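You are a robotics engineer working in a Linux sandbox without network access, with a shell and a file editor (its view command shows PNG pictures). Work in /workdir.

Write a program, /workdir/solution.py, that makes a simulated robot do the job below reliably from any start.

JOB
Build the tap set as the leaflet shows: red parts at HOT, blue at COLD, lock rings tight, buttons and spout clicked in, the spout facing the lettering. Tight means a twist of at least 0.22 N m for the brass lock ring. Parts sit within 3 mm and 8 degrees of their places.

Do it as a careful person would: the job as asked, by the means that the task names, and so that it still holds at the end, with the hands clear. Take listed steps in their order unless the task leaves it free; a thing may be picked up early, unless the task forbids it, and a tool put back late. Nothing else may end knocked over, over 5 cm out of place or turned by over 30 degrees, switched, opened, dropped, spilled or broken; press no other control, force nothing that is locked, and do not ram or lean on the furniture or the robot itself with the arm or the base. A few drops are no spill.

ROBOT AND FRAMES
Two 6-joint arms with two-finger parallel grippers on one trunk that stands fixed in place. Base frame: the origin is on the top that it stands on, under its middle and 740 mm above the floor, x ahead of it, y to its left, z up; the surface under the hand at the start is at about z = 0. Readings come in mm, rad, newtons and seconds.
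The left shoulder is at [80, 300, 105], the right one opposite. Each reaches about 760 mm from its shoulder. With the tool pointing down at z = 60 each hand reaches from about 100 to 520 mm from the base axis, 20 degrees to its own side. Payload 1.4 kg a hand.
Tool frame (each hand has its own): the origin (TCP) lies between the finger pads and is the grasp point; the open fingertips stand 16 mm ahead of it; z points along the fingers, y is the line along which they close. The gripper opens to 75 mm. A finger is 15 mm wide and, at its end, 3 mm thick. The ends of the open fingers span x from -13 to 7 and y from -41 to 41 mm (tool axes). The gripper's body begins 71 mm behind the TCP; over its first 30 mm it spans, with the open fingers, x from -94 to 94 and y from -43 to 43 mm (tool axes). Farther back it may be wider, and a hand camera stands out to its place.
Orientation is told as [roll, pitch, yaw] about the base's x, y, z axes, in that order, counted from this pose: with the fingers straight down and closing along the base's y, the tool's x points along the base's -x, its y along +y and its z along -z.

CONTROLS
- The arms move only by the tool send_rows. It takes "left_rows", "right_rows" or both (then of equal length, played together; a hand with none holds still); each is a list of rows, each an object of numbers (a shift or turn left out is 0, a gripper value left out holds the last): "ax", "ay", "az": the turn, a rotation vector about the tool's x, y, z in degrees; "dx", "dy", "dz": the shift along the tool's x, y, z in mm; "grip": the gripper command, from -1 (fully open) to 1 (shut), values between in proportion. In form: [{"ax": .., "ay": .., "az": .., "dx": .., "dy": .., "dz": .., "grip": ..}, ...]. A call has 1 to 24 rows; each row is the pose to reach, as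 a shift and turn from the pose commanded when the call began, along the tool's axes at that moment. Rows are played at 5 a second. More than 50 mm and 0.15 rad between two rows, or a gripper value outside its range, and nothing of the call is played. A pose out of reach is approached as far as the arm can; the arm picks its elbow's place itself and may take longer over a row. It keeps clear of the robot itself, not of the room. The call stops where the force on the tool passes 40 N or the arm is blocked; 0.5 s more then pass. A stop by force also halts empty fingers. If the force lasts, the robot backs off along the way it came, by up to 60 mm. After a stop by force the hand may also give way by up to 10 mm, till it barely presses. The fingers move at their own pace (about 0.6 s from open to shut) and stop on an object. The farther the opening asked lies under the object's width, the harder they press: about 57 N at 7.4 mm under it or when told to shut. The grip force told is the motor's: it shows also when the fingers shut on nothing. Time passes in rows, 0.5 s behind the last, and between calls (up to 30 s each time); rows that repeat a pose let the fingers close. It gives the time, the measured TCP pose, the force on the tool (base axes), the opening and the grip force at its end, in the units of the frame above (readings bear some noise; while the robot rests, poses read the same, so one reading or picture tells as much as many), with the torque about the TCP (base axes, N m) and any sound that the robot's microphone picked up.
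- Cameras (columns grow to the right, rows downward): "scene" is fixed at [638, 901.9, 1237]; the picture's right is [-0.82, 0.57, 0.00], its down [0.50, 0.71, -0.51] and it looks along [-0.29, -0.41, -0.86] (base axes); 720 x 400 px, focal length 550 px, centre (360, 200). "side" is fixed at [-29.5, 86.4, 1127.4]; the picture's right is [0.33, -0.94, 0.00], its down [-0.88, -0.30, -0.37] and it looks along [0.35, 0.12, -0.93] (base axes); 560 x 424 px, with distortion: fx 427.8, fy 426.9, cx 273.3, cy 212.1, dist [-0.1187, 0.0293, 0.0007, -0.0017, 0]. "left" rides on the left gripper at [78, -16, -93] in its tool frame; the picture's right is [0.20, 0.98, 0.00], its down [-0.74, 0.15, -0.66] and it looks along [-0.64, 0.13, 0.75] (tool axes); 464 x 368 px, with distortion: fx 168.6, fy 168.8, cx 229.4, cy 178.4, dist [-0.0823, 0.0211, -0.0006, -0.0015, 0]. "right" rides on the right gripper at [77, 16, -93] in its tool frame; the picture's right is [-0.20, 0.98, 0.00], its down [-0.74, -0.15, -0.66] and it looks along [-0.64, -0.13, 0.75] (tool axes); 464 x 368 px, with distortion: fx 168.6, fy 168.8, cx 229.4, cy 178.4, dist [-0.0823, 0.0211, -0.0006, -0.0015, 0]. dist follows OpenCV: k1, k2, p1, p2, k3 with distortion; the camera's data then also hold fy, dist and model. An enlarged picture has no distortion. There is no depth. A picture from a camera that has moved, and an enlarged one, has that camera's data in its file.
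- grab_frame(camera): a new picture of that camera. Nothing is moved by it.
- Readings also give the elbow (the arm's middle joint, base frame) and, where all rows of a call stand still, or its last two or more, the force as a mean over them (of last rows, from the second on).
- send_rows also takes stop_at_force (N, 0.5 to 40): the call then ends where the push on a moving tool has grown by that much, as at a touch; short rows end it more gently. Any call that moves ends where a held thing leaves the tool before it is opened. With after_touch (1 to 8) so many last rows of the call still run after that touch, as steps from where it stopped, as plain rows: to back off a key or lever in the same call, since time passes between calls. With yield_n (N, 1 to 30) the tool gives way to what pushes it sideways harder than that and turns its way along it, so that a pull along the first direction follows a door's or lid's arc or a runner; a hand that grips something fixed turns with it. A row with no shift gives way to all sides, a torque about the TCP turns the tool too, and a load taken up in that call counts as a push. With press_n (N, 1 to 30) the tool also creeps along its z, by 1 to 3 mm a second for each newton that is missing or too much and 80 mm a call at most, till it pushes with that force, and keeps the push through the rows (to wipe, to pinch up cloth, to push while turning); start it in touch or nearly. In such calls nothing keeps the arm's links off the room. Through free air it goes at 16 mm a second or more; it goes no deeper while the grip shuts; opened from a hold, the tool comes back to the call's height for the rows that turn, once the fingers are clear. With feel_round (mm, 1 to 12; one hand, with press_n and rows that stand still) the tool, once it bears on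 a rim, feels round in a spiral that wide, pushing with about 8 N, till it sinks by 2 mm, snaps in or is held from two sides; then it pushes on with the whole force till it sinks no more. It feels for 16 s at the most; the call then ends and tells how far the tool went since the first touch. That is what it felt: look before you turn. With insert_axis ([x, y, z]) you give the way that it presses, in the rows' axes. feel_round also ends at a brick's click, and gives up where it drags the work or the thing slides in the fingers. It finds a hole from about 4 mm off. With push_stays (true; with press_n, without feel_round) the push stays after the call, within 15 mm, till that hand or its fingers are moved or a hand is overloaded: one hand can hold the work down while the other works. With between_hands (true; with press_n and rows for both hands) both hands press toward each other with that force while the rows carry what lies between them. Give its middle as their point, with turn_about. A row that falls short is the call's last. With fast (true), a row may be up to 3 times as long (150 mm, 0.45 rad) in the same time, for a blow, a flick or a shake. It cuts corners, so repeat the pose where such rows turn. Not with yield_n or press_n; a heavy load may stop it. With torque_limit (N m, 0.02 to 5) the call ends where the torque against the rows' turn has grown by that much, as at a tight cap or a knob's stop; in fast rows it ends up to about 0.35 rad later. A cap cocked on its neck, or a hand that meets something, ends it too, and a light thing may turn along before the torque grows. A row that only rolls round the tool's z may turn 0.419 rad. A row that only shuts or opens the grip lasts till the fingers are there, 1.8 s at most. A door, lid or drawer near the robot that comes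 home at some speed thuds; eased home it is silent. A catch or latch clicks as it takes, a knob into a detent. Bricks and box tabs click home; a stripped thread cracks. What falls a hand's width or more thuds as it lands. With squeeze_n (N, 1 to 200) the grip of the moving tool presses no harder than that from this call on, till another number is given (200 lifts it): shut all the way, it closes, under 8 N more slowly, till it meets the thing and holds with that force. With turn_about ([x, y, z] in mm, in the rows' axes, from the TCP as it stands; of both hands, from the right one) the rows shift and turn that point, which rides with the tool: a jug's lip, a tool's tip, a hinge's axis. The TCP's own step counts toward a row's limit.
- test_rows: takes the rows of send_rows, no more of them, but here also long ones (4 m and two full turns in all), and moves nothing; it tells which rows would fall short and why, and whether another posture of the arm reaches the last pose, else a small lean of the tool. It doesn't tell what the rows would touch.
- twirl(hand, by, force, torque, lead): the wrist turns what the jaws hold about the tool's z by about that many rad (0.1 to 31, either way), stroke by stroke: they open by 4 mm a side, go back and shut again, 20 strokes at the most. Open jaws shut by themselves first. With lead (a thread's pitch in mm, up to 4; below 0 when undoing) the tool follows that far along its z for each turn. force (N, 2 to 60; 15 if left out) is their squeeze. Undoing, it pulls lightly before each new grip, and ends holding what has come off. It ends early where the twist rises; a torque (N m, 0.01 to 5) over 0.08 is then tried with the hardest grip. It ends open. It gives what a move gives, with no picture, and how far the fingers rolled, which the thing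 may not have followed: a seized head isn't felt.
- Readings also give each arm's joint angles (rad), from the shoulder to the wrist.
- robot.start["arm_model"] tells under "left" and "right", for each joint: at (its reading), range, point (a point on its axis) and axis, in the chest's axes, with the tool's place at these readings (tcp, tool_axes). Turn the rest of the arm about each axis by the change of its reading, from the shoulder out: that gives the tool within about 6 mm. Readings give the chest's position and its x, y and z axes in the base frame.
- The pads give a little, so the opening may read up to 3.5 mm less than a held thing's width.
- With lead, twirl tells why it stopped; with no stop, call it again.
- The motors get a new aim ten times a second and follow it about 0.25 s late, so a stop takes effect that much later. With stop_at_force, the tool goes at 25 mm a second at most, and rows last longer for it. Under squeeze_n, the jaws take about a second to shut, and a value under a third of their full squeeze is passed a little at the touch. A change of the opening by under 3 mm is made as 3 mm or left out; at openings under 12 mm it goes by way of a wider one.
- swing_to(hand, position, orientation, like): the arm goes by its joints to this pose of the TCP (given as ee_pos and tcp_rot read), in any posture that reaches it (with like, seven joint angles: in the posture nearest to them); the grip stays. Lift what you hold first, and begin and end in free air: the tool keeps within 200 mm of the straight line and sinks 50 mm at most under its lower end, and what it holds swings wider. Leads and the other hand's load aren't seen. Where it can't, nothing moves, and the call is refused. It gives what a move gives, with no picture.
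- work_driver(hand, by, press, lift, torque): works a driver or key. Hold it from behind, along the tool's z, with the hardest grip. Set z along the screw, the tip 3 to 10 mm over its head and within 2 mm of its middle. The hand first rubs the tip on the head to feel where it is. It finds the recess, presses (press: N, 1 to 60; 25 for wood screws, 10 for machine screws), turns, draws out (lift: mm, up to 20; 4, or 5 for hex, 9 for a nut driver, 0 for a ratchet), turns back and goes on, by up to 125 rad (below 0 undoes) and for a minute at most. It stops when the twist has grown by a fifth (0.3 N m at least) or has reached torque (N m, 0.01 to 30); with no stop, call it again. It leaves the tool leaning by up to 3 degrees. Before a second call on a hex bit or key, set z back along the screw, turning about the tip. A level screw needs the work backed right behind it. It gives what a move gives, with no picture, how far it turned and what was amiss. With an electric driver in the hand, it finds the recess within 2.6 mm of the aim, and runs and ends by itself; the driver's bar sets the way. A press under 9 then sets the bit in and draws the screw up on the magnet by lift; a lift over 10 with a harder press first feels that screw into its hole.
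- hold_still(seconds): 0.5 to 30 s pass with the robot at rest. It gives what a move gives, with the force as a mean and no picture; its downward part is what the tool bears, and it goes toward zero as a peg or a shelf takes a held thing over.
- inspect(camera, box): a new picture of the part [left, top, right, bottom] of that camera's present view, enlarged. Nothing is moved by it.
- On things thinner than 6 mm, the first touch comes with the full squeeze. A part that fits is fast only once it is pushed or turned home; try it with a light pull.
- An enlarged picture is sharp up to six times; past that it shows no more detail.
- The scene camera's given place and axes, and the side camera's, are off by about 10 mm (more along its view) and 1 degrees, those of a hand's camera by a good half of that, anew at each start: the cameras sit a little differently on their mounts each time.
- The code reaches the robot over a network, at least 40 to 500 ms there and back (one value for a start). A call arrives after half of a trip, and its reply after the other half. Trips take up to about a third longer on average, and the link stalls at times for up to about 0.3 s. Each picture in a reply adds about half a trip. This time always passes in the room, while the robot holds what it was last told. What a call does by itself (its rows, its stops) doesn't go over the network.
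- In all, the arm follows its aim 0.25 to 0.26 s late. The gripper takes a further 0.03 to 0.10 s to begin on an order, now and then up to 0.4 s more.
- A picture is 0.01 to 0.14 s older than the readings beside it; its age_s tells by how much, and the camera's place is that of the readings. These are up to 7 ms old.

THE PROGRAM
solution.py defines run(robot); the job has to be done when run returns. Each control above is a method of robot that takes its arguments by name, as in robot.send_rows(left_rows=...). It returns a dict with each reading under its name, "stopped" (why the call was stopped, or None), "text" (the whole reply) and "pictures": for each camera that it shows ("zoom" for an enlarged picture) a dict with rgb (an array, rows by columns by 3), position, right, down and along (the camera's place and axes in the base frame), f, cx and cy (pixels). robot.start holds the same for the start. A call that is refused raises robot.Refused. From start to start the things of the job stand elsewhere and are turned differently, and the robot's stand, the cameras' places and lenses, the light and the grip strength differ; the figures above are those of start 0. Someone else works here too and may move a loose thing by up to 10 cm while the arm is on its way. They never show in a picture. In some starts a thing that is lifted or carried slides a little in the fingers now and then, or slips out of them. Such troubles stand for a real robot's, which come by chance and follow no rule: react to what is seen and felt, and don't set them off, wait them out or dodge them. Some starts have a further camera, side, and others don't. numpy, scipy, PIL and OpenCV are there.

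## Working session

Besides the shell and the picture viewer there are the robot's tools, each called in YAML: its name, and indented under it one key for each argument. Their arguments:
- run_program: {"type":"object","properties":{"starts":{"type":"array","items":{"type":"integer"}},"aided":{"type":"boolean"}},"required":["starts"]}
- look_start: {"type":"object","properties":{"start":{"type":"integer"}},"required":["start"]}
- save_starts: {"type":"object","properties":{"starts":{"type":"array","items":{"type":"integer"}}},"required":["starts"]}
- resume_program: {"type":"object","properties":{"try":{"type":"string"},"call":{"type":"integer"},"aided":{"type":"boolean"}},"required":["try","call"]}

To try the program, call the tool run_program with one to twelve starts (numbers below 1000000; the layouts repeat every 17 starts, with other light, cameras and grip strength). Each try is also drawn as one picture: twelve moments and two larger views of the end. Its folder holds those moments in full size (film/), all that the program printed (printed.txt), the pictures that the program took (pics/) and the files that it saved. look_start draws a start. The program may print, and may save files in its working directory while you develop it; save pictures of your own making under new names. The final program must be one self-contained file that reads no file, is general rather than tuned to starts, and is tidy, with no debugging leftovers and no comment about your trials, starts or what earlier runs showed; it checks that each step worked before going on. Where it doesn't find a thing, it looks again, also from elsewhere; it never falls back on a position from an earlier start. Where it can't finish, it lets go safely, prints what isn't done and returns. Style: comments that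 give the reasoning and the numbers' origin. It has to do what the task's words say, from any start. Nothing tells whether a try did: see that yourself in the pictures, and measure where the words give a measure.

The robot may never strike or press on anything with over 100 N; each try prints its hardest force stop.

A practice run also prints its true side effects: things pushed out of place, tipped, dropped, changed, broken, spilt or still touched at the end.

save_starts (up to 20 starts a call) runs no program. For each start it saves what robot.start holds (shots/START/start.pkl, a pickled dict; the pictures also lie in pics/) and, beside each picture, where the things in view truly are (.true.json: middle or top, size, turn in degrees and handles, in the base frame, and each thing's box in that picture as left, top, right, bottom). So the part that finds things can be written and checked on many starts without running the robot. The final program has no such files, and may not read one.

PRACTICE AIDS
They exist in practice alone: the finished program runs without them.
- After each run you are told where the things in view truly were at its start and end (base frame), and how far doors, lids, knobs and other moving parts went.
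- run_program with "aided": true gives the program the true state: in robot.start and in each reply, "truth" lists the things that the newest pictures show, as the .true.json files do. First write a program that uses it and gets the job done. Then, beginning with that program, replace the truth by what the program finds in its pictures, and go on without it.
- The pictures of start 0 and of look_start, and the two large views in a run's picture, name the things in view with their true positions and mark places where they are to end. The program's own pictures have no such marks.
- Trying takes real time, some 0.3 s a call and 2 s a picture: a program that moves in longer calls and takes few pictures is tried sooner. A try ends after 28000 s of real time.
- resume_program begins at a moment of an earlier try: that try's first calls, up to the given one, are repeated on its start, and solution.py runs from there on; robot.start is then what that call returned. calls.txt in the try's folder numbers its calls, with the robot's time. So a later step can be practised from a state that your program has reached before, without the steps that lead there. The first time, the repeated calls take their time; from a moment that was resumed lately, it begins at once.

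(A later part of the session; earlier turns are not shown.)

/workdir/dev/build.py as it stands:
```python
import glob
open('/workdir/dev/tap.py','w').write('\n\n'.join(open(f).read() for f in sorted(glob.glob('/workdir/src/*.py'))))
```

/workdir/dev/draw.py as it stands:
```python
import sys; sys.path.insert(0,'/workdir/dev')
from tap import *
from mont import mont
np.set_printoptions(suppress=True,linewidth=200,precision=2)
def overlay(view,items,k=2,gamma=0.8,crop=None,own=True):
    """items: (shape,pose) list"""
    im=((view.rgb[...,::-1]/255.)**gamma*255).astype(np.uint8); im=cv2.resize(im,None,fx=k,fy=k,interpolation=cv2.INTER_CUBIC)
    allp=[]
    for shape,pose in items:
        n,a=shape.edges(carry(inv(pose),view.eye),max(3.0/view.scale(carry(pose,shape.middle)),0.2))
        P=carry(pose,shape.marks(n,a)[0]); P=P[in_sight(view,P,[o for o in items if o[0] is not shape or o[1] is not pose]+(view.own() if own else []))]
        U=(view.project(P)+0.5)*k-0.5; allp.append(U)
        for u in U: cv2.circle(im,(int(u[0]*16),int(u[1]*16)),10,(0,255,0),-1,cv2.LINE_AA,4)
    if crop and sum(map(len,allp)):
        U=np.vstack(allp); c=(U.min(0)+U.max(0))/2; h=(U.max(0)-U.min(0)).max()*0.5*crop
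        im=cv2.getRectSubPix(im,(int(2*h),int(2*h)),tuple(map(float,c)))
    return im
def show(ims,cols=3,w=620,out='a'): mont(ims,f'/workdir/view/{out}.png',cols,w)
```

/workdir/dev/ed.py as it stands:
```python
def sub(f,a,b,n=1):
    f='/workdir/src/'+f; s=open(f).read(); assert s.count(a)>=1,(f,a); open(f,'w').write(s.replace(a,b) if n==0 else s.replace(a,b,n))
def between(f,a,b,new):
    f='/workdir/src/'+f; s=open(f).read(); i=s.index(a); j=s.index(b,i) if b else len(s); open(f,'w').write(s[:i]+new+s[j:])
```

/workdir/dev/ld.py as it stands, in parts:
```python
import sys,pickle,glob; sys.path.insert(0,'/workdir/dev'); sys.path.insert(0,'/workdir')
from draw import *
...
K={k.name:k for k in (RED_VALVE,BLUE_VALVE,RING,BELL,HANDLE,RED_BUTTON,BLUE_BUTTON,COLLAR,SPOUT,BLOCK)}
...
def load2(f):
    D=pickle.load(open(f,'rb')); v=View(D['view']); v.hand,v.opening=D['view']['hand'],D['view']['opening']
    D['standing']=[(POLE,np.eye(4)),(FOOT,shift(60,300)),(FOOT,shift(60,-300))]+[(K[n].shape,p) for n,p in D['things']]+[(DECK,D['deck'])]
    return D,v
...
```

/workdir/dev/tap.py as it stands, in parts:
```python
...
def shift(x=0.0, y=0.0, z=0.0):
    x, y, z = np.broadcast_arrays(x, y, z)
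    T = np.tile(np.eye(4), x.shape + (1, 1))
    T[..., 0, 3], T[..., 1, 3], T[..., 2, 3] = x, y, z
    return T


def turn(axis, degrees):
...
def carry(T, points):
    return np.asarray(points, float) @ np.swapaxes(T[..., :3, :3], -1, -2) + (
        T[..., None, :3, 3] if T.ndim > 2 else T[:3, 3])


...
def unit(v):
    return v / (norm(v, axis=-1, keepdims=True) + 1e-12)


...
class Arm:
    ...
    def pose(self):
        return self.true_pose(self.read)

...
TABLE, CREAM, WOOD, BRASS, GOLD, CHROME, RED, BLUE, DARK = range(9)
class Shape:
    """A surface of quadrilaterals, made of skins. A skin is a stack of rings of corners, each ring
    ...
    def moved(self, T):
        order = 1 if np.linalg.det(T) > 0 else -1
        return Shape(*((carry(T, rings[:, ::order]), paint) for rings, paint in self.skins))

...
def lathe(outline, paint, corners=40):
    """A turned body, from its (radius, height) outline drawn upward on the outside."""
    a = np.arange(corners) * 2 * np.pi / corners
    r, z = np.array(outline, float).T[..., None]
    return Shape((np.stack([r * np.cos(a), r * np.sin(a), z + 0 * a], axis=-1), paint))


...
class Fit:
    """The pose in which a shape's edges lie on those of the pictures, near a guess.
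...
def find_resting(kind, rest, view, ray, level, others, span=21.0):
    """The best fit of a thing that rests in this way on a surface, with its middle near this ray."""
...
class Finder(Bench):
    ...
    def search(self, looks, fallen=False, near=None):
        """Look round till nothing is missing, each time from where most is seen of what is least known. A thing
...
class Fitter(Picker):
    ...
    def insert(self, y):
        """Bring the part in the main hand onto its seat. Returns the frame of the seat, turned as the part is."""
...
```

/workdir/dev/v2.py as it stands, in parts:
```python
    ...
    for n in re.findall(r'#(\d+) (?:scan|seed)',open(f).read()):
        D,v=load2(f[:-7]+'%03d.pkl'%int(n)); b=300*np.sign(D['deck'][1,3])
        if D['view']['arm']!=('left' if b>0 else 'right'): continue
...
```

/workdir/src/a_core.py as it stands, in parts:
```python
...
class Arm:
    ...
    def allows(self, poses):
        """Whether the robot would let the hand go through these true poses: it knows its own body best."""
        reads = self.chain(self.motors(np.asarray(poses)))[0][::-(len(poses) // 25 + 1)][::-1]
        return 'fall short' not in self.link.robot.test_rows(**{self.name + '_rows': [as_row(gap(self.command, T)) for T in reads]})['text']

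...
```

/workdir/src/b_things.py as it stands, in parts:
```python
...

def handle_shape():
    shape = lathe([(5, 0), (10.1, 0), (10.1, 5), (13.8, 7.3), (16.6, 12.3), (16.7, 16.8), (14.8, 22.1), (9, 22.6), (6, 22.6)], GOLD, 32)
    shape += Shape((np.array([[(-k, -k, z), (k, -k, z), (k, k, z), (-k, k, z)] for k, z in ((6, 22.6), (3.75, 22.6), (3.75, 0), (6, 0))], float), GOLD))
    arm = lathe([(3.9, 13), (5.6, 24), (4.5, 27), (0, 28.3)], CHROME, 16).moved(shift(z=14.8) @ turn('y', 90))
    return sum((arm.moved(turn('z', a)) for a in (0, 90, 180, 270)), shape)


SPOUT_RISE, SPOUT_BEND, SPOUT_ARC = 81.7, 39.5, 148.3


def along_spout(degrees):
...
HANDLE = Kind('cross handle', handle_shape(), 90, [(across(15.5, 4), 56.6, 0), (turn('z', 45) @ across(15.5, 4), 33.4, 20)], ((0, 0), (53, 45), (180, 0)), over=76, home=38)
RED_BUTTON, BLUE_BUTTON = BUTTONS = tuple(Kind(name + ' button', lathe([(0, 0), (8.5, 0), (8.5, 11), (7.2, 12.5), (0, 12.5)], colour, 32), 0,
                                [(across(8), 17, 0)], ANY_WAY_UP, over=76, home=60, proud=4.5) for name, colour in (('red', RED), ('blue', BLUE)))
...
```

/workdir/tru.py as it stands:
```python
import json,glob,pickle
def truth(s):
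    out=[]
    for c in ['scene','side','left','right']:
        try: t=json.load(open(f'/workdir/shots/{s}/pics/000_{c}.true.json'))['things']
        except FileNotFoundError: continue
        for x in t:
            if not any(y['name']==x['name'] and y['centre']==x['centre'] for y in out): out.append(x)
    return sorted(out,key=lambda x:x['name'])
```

View /workdir/view/a.png

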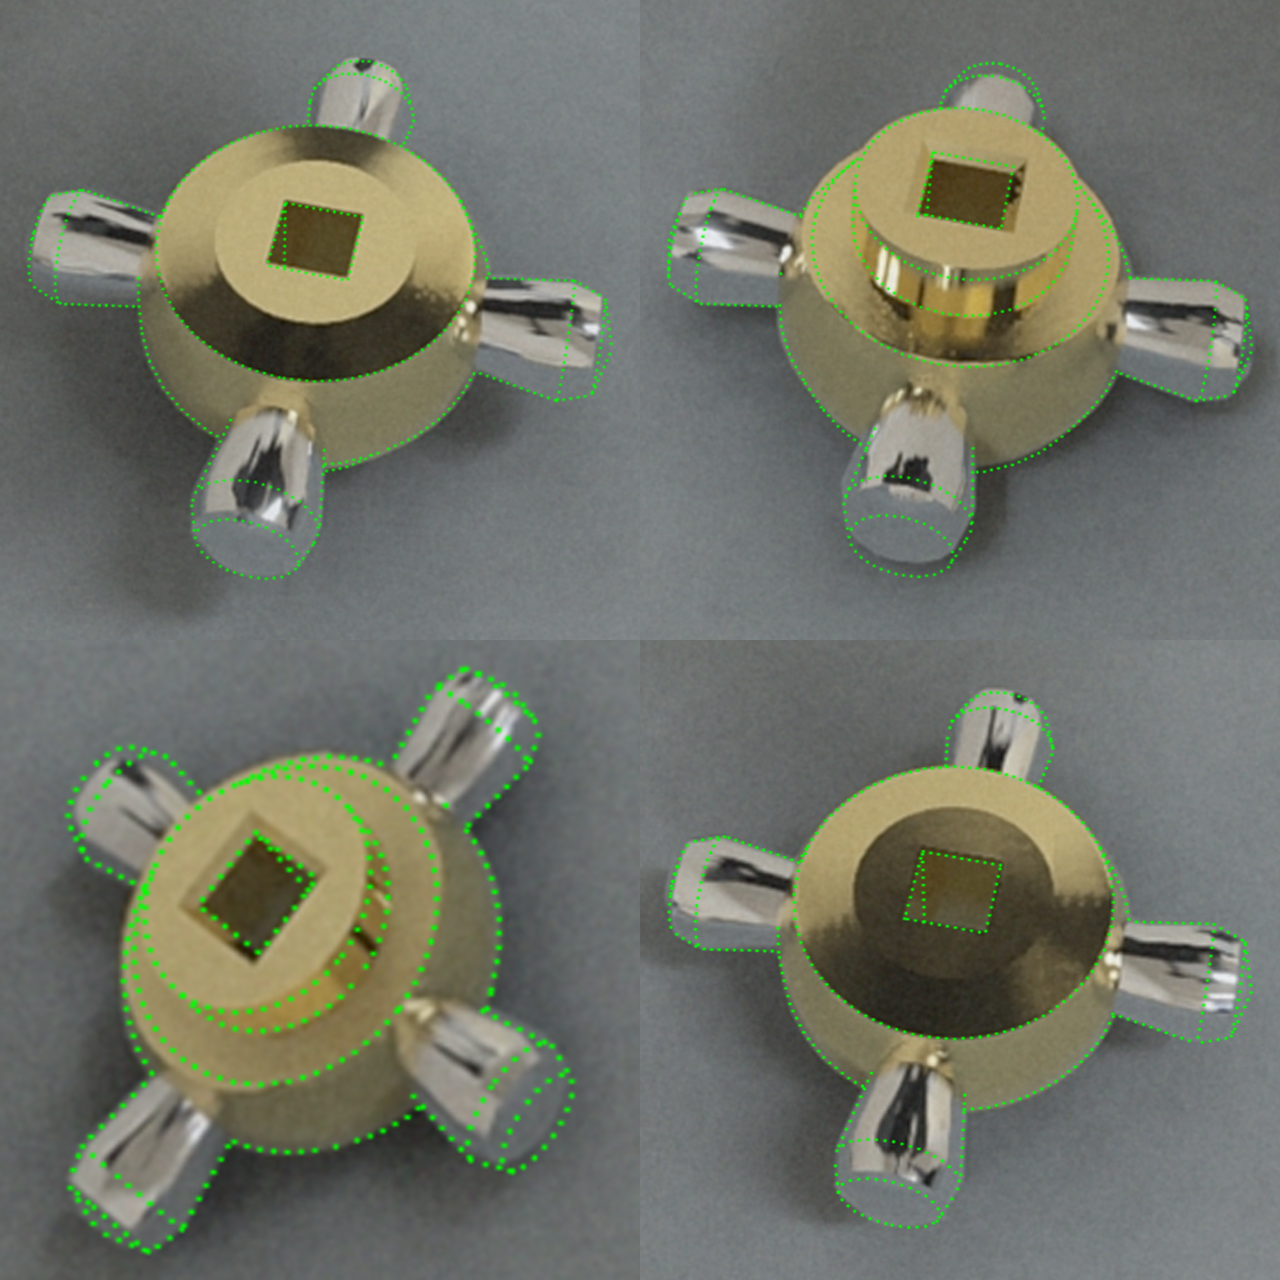

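```bash
cd /workdir && cat > /tmp/opt.py <<'EOF'
import sys,re; sys.path.insert(0,'/workdir/dev')
from ld import *
def hs(p):
    shape = lathe([(5.3, 0), (p[0], 0), (p[0], p[1]), (p[2], p[3]), (p[4], p[5]), (p[6], p[7]), (p[8], p[9]), (p[10], p[11]), (5.4, p[11])], [GOLD]*7+[BRASS], 32)
    shape += Shape((np.array([[(-k, -k, z), (k, -k, z), (k, k, z), (-k, k, z)] for k, z in ((5.5, p[11]), (p[12], p[11]), (p[12], p[13]), (p[14], 0), (5.5, 0))], float), [BRASS]+[GOLD]*3))
    arm = lathe([(p[15], 13), (p[16], p[17]), (p[16]*0.93, p[17]+(p[18]-p[17])*0.38), (p[16]*0.72, p[17]+(p[18]-p[17])*0.72),(p[16]*0.4, p[17]+(p[18]-p[17])*0.93),(0, p[18])], CHROME, 16).moved(shift(z=p[19]) @ turn('y', 90))
    return sum((arm.moved(turn('z', a)) for a in (0, 90, 180, 270)), shape)
p=np.array([10.1,5.3,14.3,6.8,16.6,12.3,16.7,16.8,14.8,21.8,9,22.8,3.75,1,4.8,3.9,5.5,23.3,28,14.8])
V=[]
for f in sorted(glob.glob('/workdir/runs/040_start*/log.txt'))[:8]:
    L=[l for l in open(f) if re.search(r'#\d+ (seen|held) cross handle',l)]
    for l in (L[0:1]+L[-1:]):
        D,v=load2(f.replace('log.txt','%03d.pkl'%int(re.search(r'#(\d+)',l)[1]))); V.append([v,D['pose'],1])
for n in (160,161,162,163):
    D,v=load2(f'/workdir/runs/043_start3/{n:03d}.pkl'); k=HANDLE
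    if D.get('name')!=k.name: continue
    c=carry(D['pose'],k.shape.middle); f=find_resting(k,k.rests[2],v,unit(c-v.eye),c[2]-11.3,[]); V.append([v,f.pose,3]); print(n,D['q'],f.quality)
def score(p,keep=False):
    S=hs(p); qs=[]
    for e in V:
        f=Fit(S,e[1],[e[0]],[2,2,2,3,3,3],(0.5,0.25) if keep else (0.25,)); qs.append(f.quality)
        if keep: e[1]=f.pose
    return np.average(qs,weights=[e[2] for e in V]),qs
for d in (0.5,0.4,0.25,0.25,0.15):
    score(p,True); best=score(p)[0]
    for i in range(len(p)):
        if i in (11,): continue
        for s in (d,-d):
            q=p.copy(); q[i]+=s*(0.5 if i in (0,12,14,15,16) else 1); x=score(q)[0]
            if x>best+0.0005: p,best=q,x; break
    print(d,round(best,3),p.round(2).tolist(),flush=True)
print(np.round(score(p)[1],2))
show([overlay(v,[(hs(p),P)],k=2,crop=1.1)[::-1,::-1] for v,P,_ in V[:2]+V[-4:]],3,420)
EOF
timeout 560 python3 /tmp/opt.py
```

```text
160 0.5028884430866721 0.4363049728988903
161 0.48182690313714743 0.43729211395309553
162 0.4183142972295885 0.3877304306681162
163 0.42301583834096573 0.39597962944821335
0.5 0.643 [10.35, 5.8, 14.3, 6.8, 16.6, 12.3, 16.7, 16.8, 14.8, 21.8, 9.0, 22.8, 3.75, 1.0, 4.8, 3.9, 5.5, 23.3, 28.0, 14.8]
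0.4 0.658 [10.15, 6.2, 14.7, 7.2, 17.0, 12.7, 16.7, 16.8, 14.8, 21.8, 9.4, 22.8, 3.75, 1.0, 4.8, 3.9, 5.7, 23.7, 28.4, 14.4]
0.25 0.662 [10.15, 6.2, 14.7, 7.2, 17.0, 12.95, 16.7, 16.8, 14.8, 21.8, 9.4, 22.8, 3.75, 1.0, 4.8, 3.9, 5.7, 23.7, 28.65, 14.4]
0.25 0.668 [10.28, 6.45, 14.95, 7.2, 17.0, 12.95, 16.95, 17.05, 14.8, 21.8, 9.4, 22.8, 3.75, 1.25, 4.8, 3.9, 5.7, 23.7, 28.65, 14.4]
0.15 0.671 [10.35, 6.6, 14.95, 7.2, 17.15, 13.1, 16.95, 17.05, 14.8, 21.8, 9.4, 22.8, 3.75, 1.25, 4.72, 3.9, 5.7, 23.85, 28.65, 14.4]
[0.69 0.64 0.64 0.73 0.7  0.74 0.6  0.66 0.63 0.61 0.67 0.71 0.66 0.67 0.68 0.68]
```

View /workdir/view/a.png

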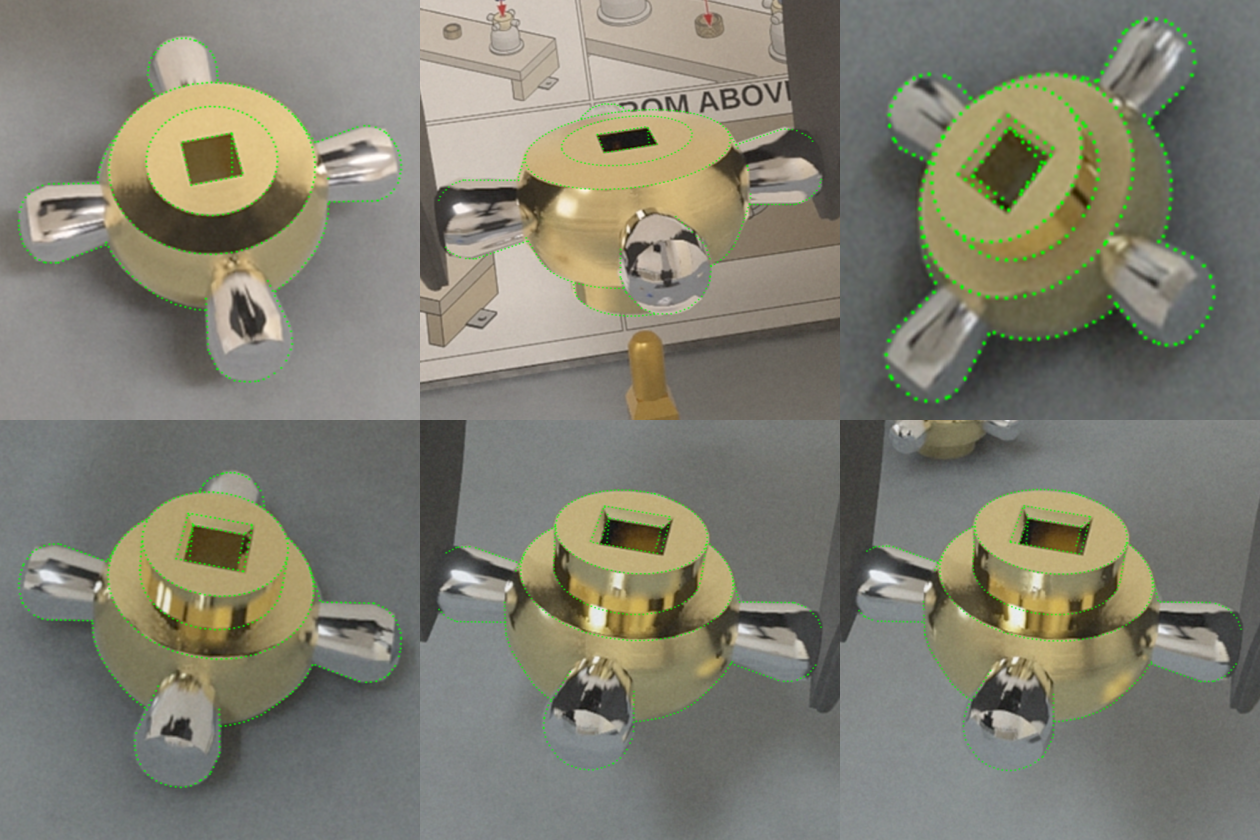

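```bash
cd /workdir && python3 - <<'EOF'
from tru import truth
for t in truth(3): print(t['name'],t.get('size'),t['centre'])
EOF
grep -h "held cross handle" runs/040_start*/log.txt | cut -c1-120 | head -12; grep -h "on cross handle" runs/040_start*/log.txt | cut -c1-120 | head -6;  grep -hA3 "on cross handle" runs/040_start*/log.txt | grep confirm | head -6
```

```text
blue button [17.0, 17.0, 12.0] [183.0, 266.0, 6.0]
blue valve [25.0, 25.0, 76.0] [148.0, 221.0, 38.0]
brass lock ring [36.0, 36.0, 16.0] [230.0, 620.0, 8.0]
brass lock ring [36.0, 36.0, 16.0] [361.0, 636.0, 8.0]
gold cross handle [57.0, 57.0, 22.0] [409.0, -98.0, 11.0]
gold cross handle [57.0, 57.0, 22.0] [232.0, -191.0, 11.0]
gold spout collar [54.0, 54.0, 14.0] [118.0, 492.0, 7.0]
red button [17.0, 17.0, 12.0] [209.0, 435.0, 6.0]
red valve [25.0, 25.0, 76.0] [406.0, 212.0, 38.0]
silver bell cover [54.0, 54.0, 38.0] [292.0, 0.0, 19.0]
silver bell cover [54.0, 54.0, 38.0] [422.0, 98.0, 19.0]
silver spout [33.0, 108.0, 133.0] [362.0, 413.0, 44.0]
tap set leaflet [420.0, 193.0, 265.0] [627.0, 214.0, 133.0]
valve block [70.0, 200.0, 26.0] [344.0, 508.0, 13.0]
 880 #98 held cross handle 0.54 [ 0.2  -0.96 -0.86 -0.85  0.41 -0.56] [ 1.58  0.2  19.88]
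 891 #99 held cross handle 0.60 [0.01 1.02 0.93 0.51 0.37 0.03] [ 2.49  0.23 18.84]
 925 #104 held cross handle 0.52 [ 0.39  1.12 -0.52  0.75 -0.26 -0.17] [ 8.98  0.39 17.02]
 935 #105 held cross handle 0.55 [-0.14  0.02 -0.04  0.3   0.31  0.02] [ 9.02  0.25 17.04]
 860 #113 held cross handle 0.52 [-0.1   0.8   0.23 -0.31  0.04 -0.03] [ 2.82 -0.1  18.14]
 870 #114 held cross handle 0.60 [-0.13 -0.36 -0.26 -0.13  0.28  0.02] [ 2.49 -0.23 18.44]
 902 #119 held cross handle 0.57 [-0.01  0.29 -0.37 -0.12 -0.24 -0.27] [ 4.8  -0.01 18.76]
 912 #120 held cross handle 0.61 [-0.13 -0.33 -0.19 -0.12  0.18  0.07] [ 4.53 -0.14 19.03]
 874 #143 held cross handle 0.57 [ 0.18 -0.16 -0.98 -0.56  0.28  0.01] [-0.72  0.18 19.  ]
 885 #144 held cross handle 0.62 [-0.04  0.11  0.15  0.06  0.07 -0.08] [-0.62  0.14 18.85]
 917 #149 held cross handle 0.58 [ 0.19 -1.75 -1.23 -0.7   0.02 -0.4 ] [ 0.07  0.19 20.14]
 925 #150 held cross handle 0.62 [0.03 0.29 0.23 0.12 0.02 0.25] [ 0.34  0.22 19.87]
 906 #102 on cross handle 0.58 [-0.54  0.65  0.42 -0.43  0.52  0.35]
 950 #108 on cross handle 0.52 [0.24 1.31 0.24 0.   0.2  0.  ]
 885 #117 on cross handle 0.60 [ 0.15  0.67 -0.03 -0.37  0.57  0.08]
 930 #123 on cross handle 0.58 [-0.09  0.26 -0.65 -0.64  0.09  0.09]
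 902 #147 on cross handle 0.64 [ 0.58  0.35 -0.25 -0.7   0.44 -0.25]
 942 #153 on cross handle 0.62 [ 0.12  0.14 -0.28 -0.47  0.21 -0.36]
 906 confirm [-0.54  0.65  0.42 -0.43  0.52  0.4 ]
 950 confirm [0.24 1.31 0.24 0.   0.2  0.03]
 885 confirm [ 0.15  0.67 -0.03 -0.37  0.57 -0.02]
 930 confirm [-0.09  0.26 -0.65 -0.64  0.09  0.1 ]
 902 confirm [ 0.58  0.35 -0.25 -0.7   0.44 -0.19]
 942 confirm [ 0.12  0.14 -0.28 -0.47  0.21 -0.18]
```

```bash
cd /workdir && python3 - <<'EOF'
import sys; sys.path.insert(0,'/workdir/dev')
from ed import *
between('src/b_things.py','def handle_shape():','SPOUT_RISE, SPOUT_BEND','''def handle_shape():
    hub = [(5.3, 0), (10.2, 0), (10.2, 6.5), (14.8, 7.1), (16.9, 12.9), (16.7, 16.9), (14.6, 21.5), (9.3, 22.5), (5.4, 22.5)]
    hole = [[(-k, -k, z), (k, -k, z), (k, k, z), (-k, k, z)] for k, z in ((5.5, 22.5), (3.7, 22.5), (3.7, 1.2), (4.7, 0), (5.5, 0))]
    # The flat top mirrors other things than the shoulder round it, so it counts as another metal, with an edge.
    shape = lathe(hub, [GOLD] * 7 + [BRASS], 32) + Shape((np.array(hole, float), [BRASS] + [GOLD] * 3))
    arm = lathe([(3.9, 13), (5.6, 23.6), (5.2, 25.4), (4, 27), (2.2, 28), (0, 28.3)], CHROME, 16).moved(shift(z=14.2) @ turn('y', 90))
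    return sum((arm.moved(turn('z', a)) for a in (0, 90, 180, 270)), shape)


''')
sub('src/b_things.py',"lathe([(0, 0), (8.5, 0), (8.5, 11), (7.2, 12.5), (0, 12.5)], colour, 32)","lathe([(0, 10), (2.7, 10), (2.7, 1), (3.7, 0), (8.5, 0), (8.5, 11), (7.2, 12.5), (0, 12.5)], colour, 32)")
sub('src/a_core.py',"[0][::-(len(poses) // 25 + 1)][::-1]","[0][::-((len(poses) - 1) // 24 + 1)][::-1]")
EOF
cat dev/ed.py; python3 dev/build.py; grep -n "def handle_shape" -A12 src/b_things.py | tail -4
for r in 043_start13 043_start7 040_start6; do echo $r; grep -E "#[0-9]+ (seen|held|try)" runs/$r/log.txt | awk '($1>360 && $1<700)' | grep -E "ring|bell" | cut -c1-60 | tr '\n' ';'; done; grep -E "#[0-9]+ (seen|held|try) collar" runs/043_start3/log.txt | cut -c1-40 | tr '\n' ';'
```

```text
def sub(f,a,b,n=1):
    f='/workdir/src/'+f; s=open(f).read(); assert s.count(a)>=1,(f,a); open(f,'w').write(s.replace(a,b) if n==0 else s.replace(a,b,n))
def between(f,a,b,new):
    f='/workdir/src/'+f; s=open(f).read(); i=s.index(a); j=s.index(b,i) if b else len(s); open(f,'w').write(s[:i]+new+s[j:])
46-
47-def along_spout(degrees):
48-    """The frame on the spout's tube this far round its bend, with z along the tube."""
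49-    return shift(x=-SPOUT_BEND, z=SPOUT_RISE) @ turn('y', -np.asarray(degrees, float)) @ shift(x=SPOUT_BEND)
043_start13
 373 #79 try lock ring 0.64 1.00 1.00 [162. 123.  16.]; 424 #80 seen lock ring 0.75 [ 0.47  0.8   2.06 -0.56 -0.64 ; 440 #81 held lock ring 0.73 [ 0.43 -1.19  0.15  0.79 -0.13 ; 459 #82 held lock ring 0.77 [-0.09 -0.09 -0.41 -0.24  0.49 ; 480 #85 try lock ring 0.63 0.98 1.00 [ 276. -553.   -1.]; 489 #86 seen lock ring 0.72 [-0.3   0.41 -2.37  0.04 -0.14 ; 507 #87 held lock ring 0.66 [-0.83  0.6   0.83  0.68  0.33 ; 511 #88 held lock ring 0.68 [ 0.   -0.02 -0.   -0.03 -0.01 ; 520 #89 held lock ring 0.66 [ 0.02 -0.03 -0.04 -0.06 -0.08 ; 546 #90 seen bell cover 0.63 [ 0.65 -0.52 -2.38  0.16  0.19; 556 #91 held bell cover 0.61 [-0.27 -0.19  0.33 -0.63 -1.14; 576 #94 try bell cover 0.06 1.00 0.96 [ 14. 267.  45.]; 576 #95 try bell cover 0.01 1.00 0.71 [ 32. 299.  30.]; 576 #96 try bell cover 0.01 1.00 0.83 [  5. 299.   2.]; 576 #98 try bell cover 0.18 1.00 0.36 [-51.  97.  24.]; 576 #99 try bell cover 0.17 1.00 0.22 [-38. 104.  44.]; 576 #100 try bell cover 0.02 1.00 0.41 [-26.  95.   1.]; 576 #102 try bell cover 0.14 1.00 0.65 [ 53. 257.  25.]; 576 #103 try bell cover 0.10 1.00 1.00 [ 13. 256.  47.]; 576 #104 try bell cover 0.04 1.00 0.88 [ 35. 226.  -1.]; 576 #106 try bell cover 0.17 1.00 1.00 [-31. 240.  47.]; 576 #107 try bell cover 0.15 1.00 1.00 [-34. 228.  25.]; 576 #108 try bell cover 0.12 1.00 1.00 [-58. 273. -13.]; 576 #110 try bell cover 0.37 1.00 0.07 [ 9. 28. 23.]; 576 #111 try bell cover 0.32 0.00 0.02 [-17.  54.  -3.]; 576 #112 try bell cover 0.04 1.00 0.09 [-11.  55.  35.]; 576 #114 try bell cover 0.62 1.00 1.00 [136.  62.  43.]; 594 #115 seen bell cover 0.54 [-1.79 -0.03 -0.48 -0.29 -0.2; 608 #116 held bell cover 0.70 [-0.    2.73 -0.96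  1.91 -0.0; 618 #117 held bell cover 0.49 [-0.39 -7.38  1.3   0.26 -0.8; 639 #120 try bell cover 0.49 1.00 1.00 [ 250. -639.   22.]; 652 #121 seen bell cover 0.45 [ -3.91 -18.98   2.52  -4.97 ; 659 #122 seen bell cover 0.42 [  4.92 -19.17  -0.18 -11.16 ; 666 #123 seen bell cover 0.51 [ 6.27  4.91  3.14 22.24  4.6; 673 #124 seen bell cover 0.62 [-6.05 -4.39 -1.12  0.51  0.0; 691 #125 held bell cover 0.61 [-0.66  0.16 -0.57 -2.07 -0.5;043_start7
 364 #100 try lock ring 0.61 0.99 1.00 [ 404. -483.   -5.]; 372 #101 seen lock ring 0.70 [ 0.89 -1.88 -4.91  0.37 -0.36; 381 #102 held lock ring 0.69 [-0.85 -0.31  0.81  0.06  0.23; 385 #103 held lock ring 0.70 [ 0.04 -0.02 -0.03 -0.01 -0.02; 393 #104 held lock ring 0.70 [-0.04  0.05  0.08  0.03 -0.04; 414 #105 seen bell cover 0.64 [ 0.01  1.66  2.28 -0.    0.1; 425 #106 held bell cover 0.64 [ 0.54 -0.38  1.56 -0.39 -1.4; 442 #109 try bell cover 0.12 1.00 0.65 [ 142. -299.   27.]; 442 #110 try bell cover 0.07 1.00 0.84 [ 137. -301.   37.]; 442 #111 try bell cover 0.03 1.00 0.62 [ 150. -277.    1.]; 442 #113 try bell cover 0.42 1.00 1.00 [ 289. -529.   38.]; 451 #114 seen bell cover 0.20 [13.05 -2.24  7.76 -2.6  13.6; 463 #117 try bell cover 0.61 1.00 1.00 [ 288. -527.   43.];040_start6
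 471 #83 seen lock ring 0.73 [ 1.36  1.05  0.08 -1.01 -1.84 ; 485 #84 held lock ring 0.68 [-0.43  0.54  0.04  0.02  0.77 ; 490 #85 held lock ring 0.68 [-1.07  0.36 -0.05 -0.02 -0.06 ; 515 #86 seen lock ring 0.70 [-1.15 -0.01  0.08  0.31  0.92 ; 524 #87 held lock ring 0.68 [-0.13  0.44  0.35 -0.46 -0.49 ; 537 #91 try lock ring 0.54 0.98 0.97 [ 302. -221.   70.]; 547 #92 seen lock ring 0.58 [ 0.72  1.31  1.35 -0.24  0.63 ; 557 #93 held lock ring 0.58 [-0.22  0.32  0.14  0.33  1.56 ; 562 #94 held lock ring 0.59 [ 0.   -0.01  0.02 -0.04 -0.03 ; 580 #95 seen lock ring 0.62 [-0.17  0.01  1.8  -0.26  1.7  ; 591 #96 held lock ring 0.59 [-0.53  0.3   0.21 -0.54  0.26 ; 595 #97 held lock ring 0.59 [ 0.05  0.06  0.03  0.19 -0.1  ; 613 #98 seen lock ring 0.60 [-0.5  -1.18  1.85 -0.21  1.69 ; 624 #99 held lock ring 0.59 [ 0.03  0.23  0.85 -0.12  0.42 ; 633 #100 held lock ring 0.58 [-0.07 -0.04 -0.08 -0.29  0.2 ; 653 #101 seen lock ring 0.61 [-0.52 -0.86  0.54  0.88  1.43; 661 #102 held lock ring 0.57 [ 0.67 -0.28  0.08  1.06  0.24; 670 #103 held lock ring 0.58 [ 0.01 -0.04  0.01 -0.13 -0.08; 689 #104 seen lock ring 0.61 [-1.45 -0.75  1.75  1.5   0.83; 127 #21 try collar 0.69 0.94 1.00 [118.; 535 #125 seen collar 0.75 [-0.02  0.15 ; 544 #126 held collar 0.71 [-0.87 -1.53 ; 566 #129 try collar 0.63 0.99 1.00 [155; 578 #130 seen collar 0.67 [-1.08  1.32 ; 591 #131 held collar 0.67 [-0.45 -0.94 ; 596 #132 held collar 0.76 [-0.01  0.   ; 610 #135 try collar 0.72 0.96 1.00 [145; 617 #136 seen collar 0.77 [ 1.13 -0.53 ; 626 #137 held collar 0.72 [ 0.45  0.52 ; 629 #138 held collar 0.72 [ 0.02 -0.01 ; 638 #139 held collar 0.72 [-0.05 -0.03 ;Traceback (most recent call last):
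  File "<stdin>", line 3, in <module>
  File "/workdir/dev/ed.py", line 4, in between
    f='/workdir/src/'+f; s=open(f).read(); i=s.index(a); j=s.index(b,i) if b else len(s); open(f,'w').write(s[:i]+new+s[j:])
                           ~~~~^^^
FileNotFoundError: [Errno 2] No such file or directory: '/workdir/src/src/b_things.py'
```

```bash
cd /workdir && python3 - <<'EOF'
import sys; sys.path.insert(0,'/workdir/dev')
from ed import *
between('b_things.py','def handle_shape():','SPOUT_RISE, SPOUT_BEND','''def handle_shape():
    hub = [(5.3, 0), (10.2, 0), (10.2, 6.5), (14.8, 7.1), (16.9, 12.9), (16.7, 16.9), (14.6, 21.5), (9.3, 22.5), (5.4, 22.5)]
    hole = [[(-k, -k, z), (k, -k, z), (k, k, z), (-k, k, z)] for k, z in ((5.5, 22.5), (3.7, 22.5), (3.7, 1.2), (4.7, 0), (5.5, 0))]
    # The flat top mirrors other things than the shoulder round it, so it counts as another metal, with an edge.
    shape = lathe(hub, [GOLD] * 7 + [BRASS], 32) + Shape((np.array(hole, float), [BRASS] + [GOLD] * 3))
    arm = lathe([(3.9, 13), (5.6, 23.6), (5.2, 25.4), (4, 27), (2.2, 28), (0, 28.3)], CHROME, 16).moved(shift(z=14.2) @ turn('y', 90))
    return sum((arm.moved(turn('z', a)) for a in (0, 90, 180, 270)), shape)


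''')
sub('b_things.py',"lathe([(0, 0), (8.5, 0), (8.5, 11), (7.2, 12.5), (0, 12.5)], colour, 32)","lathe([(0, 10), (2.7, 10), (2.7, 1), (3.7, 0), (8.5, 0), (8.5, 11), (7.2, 12.5), (0, 12.5)], colour, 32)")
sub('a_core.py',"[0][::-(len(poses) // 25 + 1)][::-1]","[0][::-((len(poses) - 1) // 24 + 1)][::-1]")
EOF
python3 dev/build.py; cat > /tmp/v3.py <<'EOF'
import sys; sys.path.insert(0,'/workdir/dev')
from ld import *
run=sys.argv[1]; ims=[]
for n in sys.argv[3:]:
    r=run
    if ':' in n: r,n=n.split(':')
    D,v=load2(f'/workdir/runs/{r}/{int(n):03d}.pkl'); k=K[D['name']]
    f=Fit(k.shape,D['pose'],[v],[2,2,2,3,3,3],(0.8,0.5,0.3,0.2))
    im=cv2.resize(overlay(v,[(k.shape,f.pose)],k=2,crop=1.15)[::-1,::-1],(420,420)).copy(); cv2.putText(im,'%s %.2f'%(n,f.quality),(5,20),0,0.6,(255,255,255),1); ims.append(im)
show(ims,int(sys.argv[2]),320)
EOF
python3 /tmp/v3.py 043_start13 4 80 81 040_start6:92 040_start6:93 115 116 124 125 043_start7:117 043_start3:130 043_start3:132 043_start3:101 043_start3:121 043_start3:120 043_start3:95 043_start3:102
```

```text
(no output)
```

View /workdir/view/a.png

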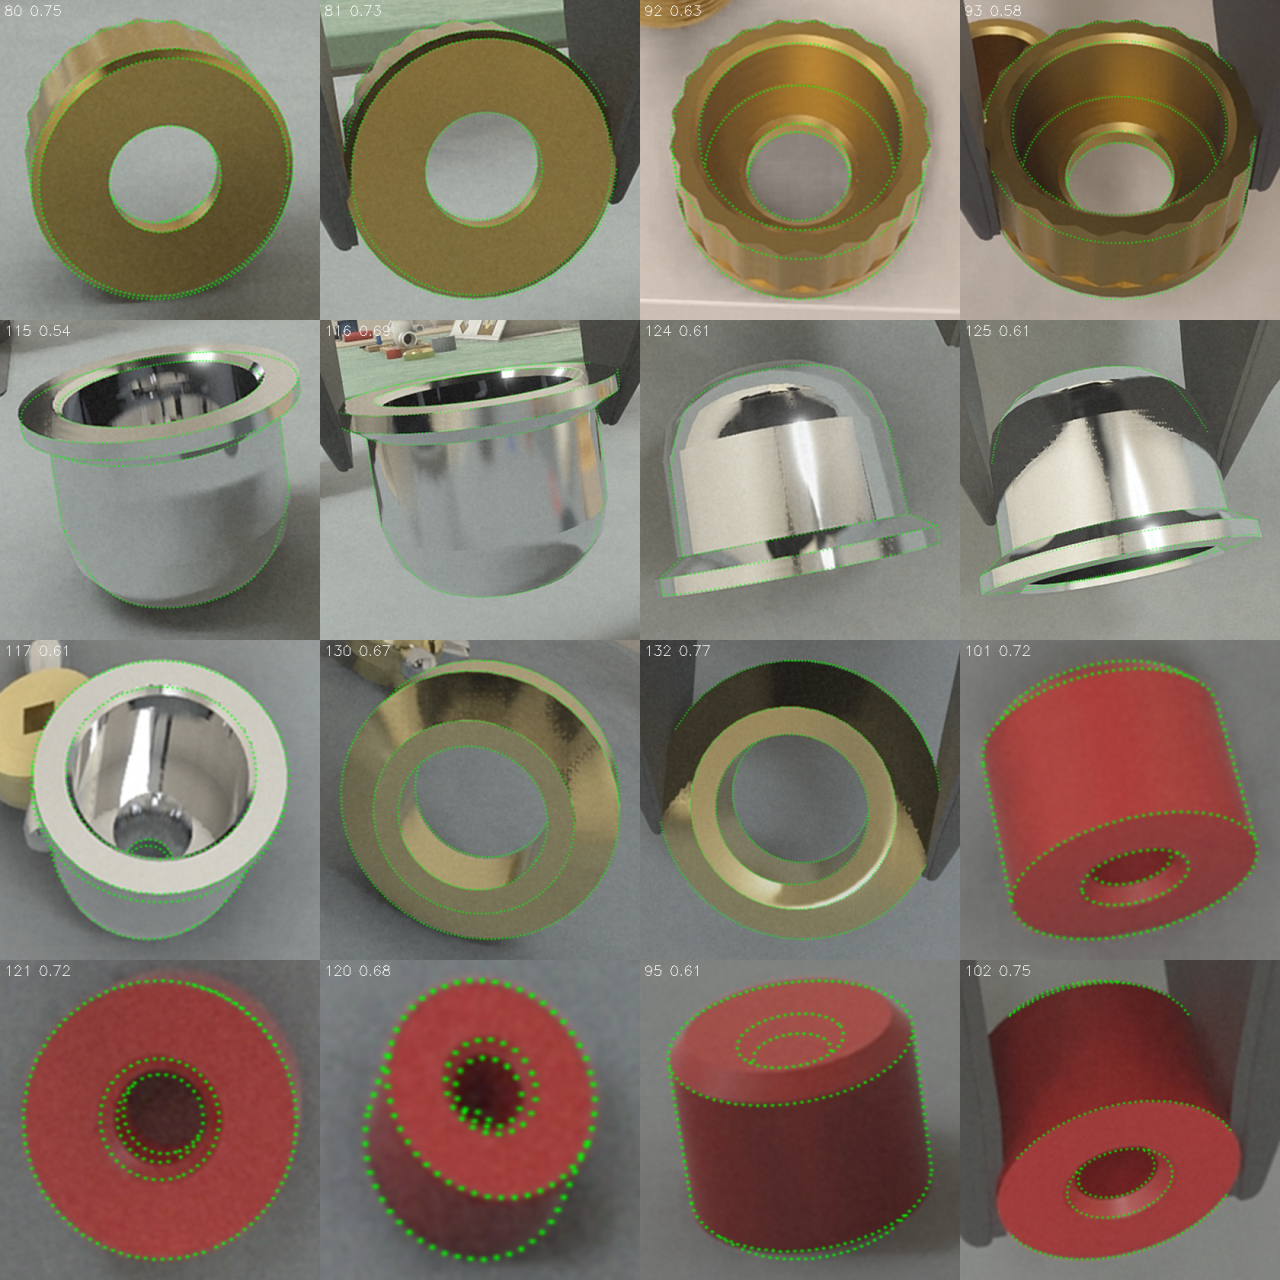

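```bash
cd /workdir && cat > /tmp/disc.py <<'EOF'
import sys,re; sys.path.insert(0,'/workdir/dev')
from ld import *
def test(run,n):
    D,v=load2(f'/workdir/runs/{run}/{n:03d}.pkl'); k=K[D['name']]; c=carry(D['pose'],k.shape.middle)
    others=[(s,p) for s,p in D['standing'] if norm(carry(p,s.middle)-c)<s.radius+150 and not (s is k.shape and norm(carry(p,s.middle)-c)<30)]
    lev=56.3 if c[2]>55 else 0
    return [find_resting(k,r,v,unit(c-v.eye),lev,others,14. if D['tag']=='seen' else 21.) for r in k.rests]
if __name__=='__main__':
  for name in sys.argv[1].split(','):
    for tag in ('try','seen'):
        out=[]
        for f in sorted(glob.glob('/workdir/runs/040_start*/log.txt')):
            run=f.split('/')[-2]
            L=[l for l in open(f) if re.search(r'#\d+ %s (red |blue )?%s'%(tag,name),l) and float(re.search(r' (0\.\d\d) ',l)[1])>0.45 and (run!='040_start6' or int(l.split()[0])<520)]
            for l in L[:2]:
                q=[x.quality for x in test(run,int(re.search(r'#(\d+)',l)[1]))]; out.append((q[0]-max(q[1:]),q[0],int(np.argmax(q[1:]))+1))
        out.sort(); print(name,tag,len(out),' '.join('%.2f(%.2f,%d)'%o for o in out[:7]),'median %.2f'%out[len(out)//2][0],flush=True)
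EOF
(python3 /tmp/disc.py "button,lock ring" > /tmp/d1.txt &  python3 /tmp/disc.py "cross handle,collar,bell cover" > /tmp/d2.txt; wait); cat /tmp/d1.txt /tmp/d2.txt; python3 - <<'EOF'
import sys; sys.path.insert(0,'/tmp')
from disc import *
for run,ns in (('043_start3',(94,95,100,101,106,107,112,113,114,115,120,121,124,129,130,160,161)),('043_start13',(79,80,114,115,120,121,122,123,124)),('040_start6',(91,92,95,98)),('043_start7',(113,114,117))):
    for n in ns:
        F=test(run,n); print(run,n,' '.join('%.2f'%f.quality for f in F),'axis',max(F,key=lambda f:f.quality).pose[:3,2].round(2))
EOF
```

```text
button try 18 0.08(0.60,2) 0.12(0.58,1) 0.14(0.68,2) 0.15(0.67,2) 0.15(0.66,2) 0.16(0.69,2) 0.17(0.69,2) median 0.18
button seen 14 0.14(0.74,2) 0.15(0.70,2) 0.16(0.77,2) 0.16(0.70,2) 0.17(0.73,2) 0.17(0.72,2) 0.17(0.71,2) median 0.18
lock ring try 18 0.16(0.65,2) 0.19(0.60,1) 0.20(0.60,1) 0.20(0.63,2) 0.20(0.62,1) 0.21(0.64,2) 0.21(0.63,2) median 0.22
lock ring seen 17 0.27(0.64,1) 0.29(0.68,1) 0.31(0.73,2) 0.31(0.67,2) 0.31(0.64,2) 0.31(0.65,2) 0.33(0.71,2) median 0.34
cross handle try 18 0.11(0.48,2) 0.12(0.54,2) 0.14(0.56,2) 0.15(0.52,2) 0.16(0.65,2) 0.17(0.60,2) 0.18(0.61,2) median 0.19
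cross handle seen 14 0.13(0.54,2) 0.16(0.58,2) 0.18(0.57,2) 0.18(0.65,2) 0.18(0.60,2) 0.18(0.66,2) 0.19(0.69,2) median 0.20
collar try 10 0.15(0.77,2) 0.15(0.67,2) 0.15(0.67,2) 0.16(0.67,2) 0.16(0.78,2) 0.17(0.75,2) 0.19(0.72,2) median 0.17
collar seen 10 0.18(0.73,2) 0.18(0.73,2) 0.24(0.79,2) 0.24(0.78,2) 0.24(0.77,2) 0.24(0.77,2) 0.24(0.79,2) median 0.24
bell cover try 18 -0.16(0.47,1) -0.04(0.59,1) -0.02(0.57,1) 0.11(0.62,2) 0.11(0.55,2) 0.13(0.58,2) 0.15(0.56,2) median 0.24
bell cover seen 14 0.15(0.56,2) 0.20(0.62,2) 0.22(0.62,2) 0.22(0.60,2) 0.23(0.64,2) 0.24(0.65,1) 0.25(0.56,1) median 0.27
043_start3 94 0.67 0.51 0.54 axis [0.02 0.01 1.  ]
043_start3 95 0.78 0.42 0.61 axis [ 0.01 -0.    1.  ]
043_start3 100 0.37 0.62 0.37 axis [ 0.92 -0.39 -0.01]
043_start3 101 0.42 0.72 0.31 axis [ 0.93 -0.38 -0.01]
043_start3 106 0.69 0.49 0.53 axis [0.01 0.   1.  ]
043_start3 107 0.80 0.42 0.62 axis [ 0.01 -0.    1.  ]
043_start3 112 0.29 0.60 0.22 axis [-0.74  0.67  0.02]
043_start3 113 0.29 0.73 0.27 axis [ 0.73 -0.68  0.  ]
043_start3 114 0.28 0.73 0.29 axis [ 0.73 -0.68  0.  ]
043_start3 115 0.50 0.73 0.46 axis [ 0.73 -0.68 -0.02]
043_start3 120 0.57 0.39 0.68 axis [ 0.  0. -1.]
043_start3 121 0.48 0.30 0.71 axis [ 0.05 -0.09 -1.  ]
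043_start3 124 0.59 0.46 0.70 axis [ 0.  0. -1.]
043_start3 129 0.13 0.64 0.15 axis [-0.25  0.97  0.  ]
043_start3 130 0.18 0.67 0.16 axis [-0.24  0.97  0.01]
043_start3 160 0.51 0.31 0.65 axis [-0.02 -0.01 -1.  ]
043_start3 161 0.48 0.27 0.66 axis [-0.  0. -1.]
043_start13 79 0.21 0.65 0.21 axis [-0.24 -0.97  0.01]
043_start13 80 0.22 0.75 0.29 axis [-0.25 -0.97  0.03]
043_start13 114 0.36 0.30 0.62 axis [-0.01 -0.02 -1.  ]
043_start13 115 0.25 0.29 0.55 axis [-0.01 -0.03 -1.  ]
043_start13 120 0.25 0.49 0.20 axis [-0.89 -0.44 -0.11]
043_start13 121 0.30 0.56 0.16 axis [-0.83 -0.51 -0.21]
043_start13 122 0.31 0.54 0.19 axis [-0.83 -0.52 -0.21]
043_start13 123 0.28 0.62 0.16 axis [-0.83 -0.51 -0.23]
043_start13 124 0.30 0.61 0.18 axis [-0.83 -0.51 -0.24]
040_start6 91 0.51 0.36 0.54 axis [ 0.  0. -1.]
040_start6 92 0.32 0.36 0.58 axis [ 0.02 -0.01 -1.  ]
040_start6 95 0.43 0.33 0.62 axis [ 0.01 -0.03 -1.  ]
040_start6 98 0.44 0.32 0.60 axis [ 0.01 -0.03 -1.  ]
043_start7 113 0.28 0.42 0.68 axis [ 0.29  0.06 -0.96]
043_start7 114 0.09 0.20 0.11 axis [-0.27 -0.94 -0.2 ]
043_start7 117 0.30 0.40 0.61 axis [ 0.28  0.08 -0.96]
```

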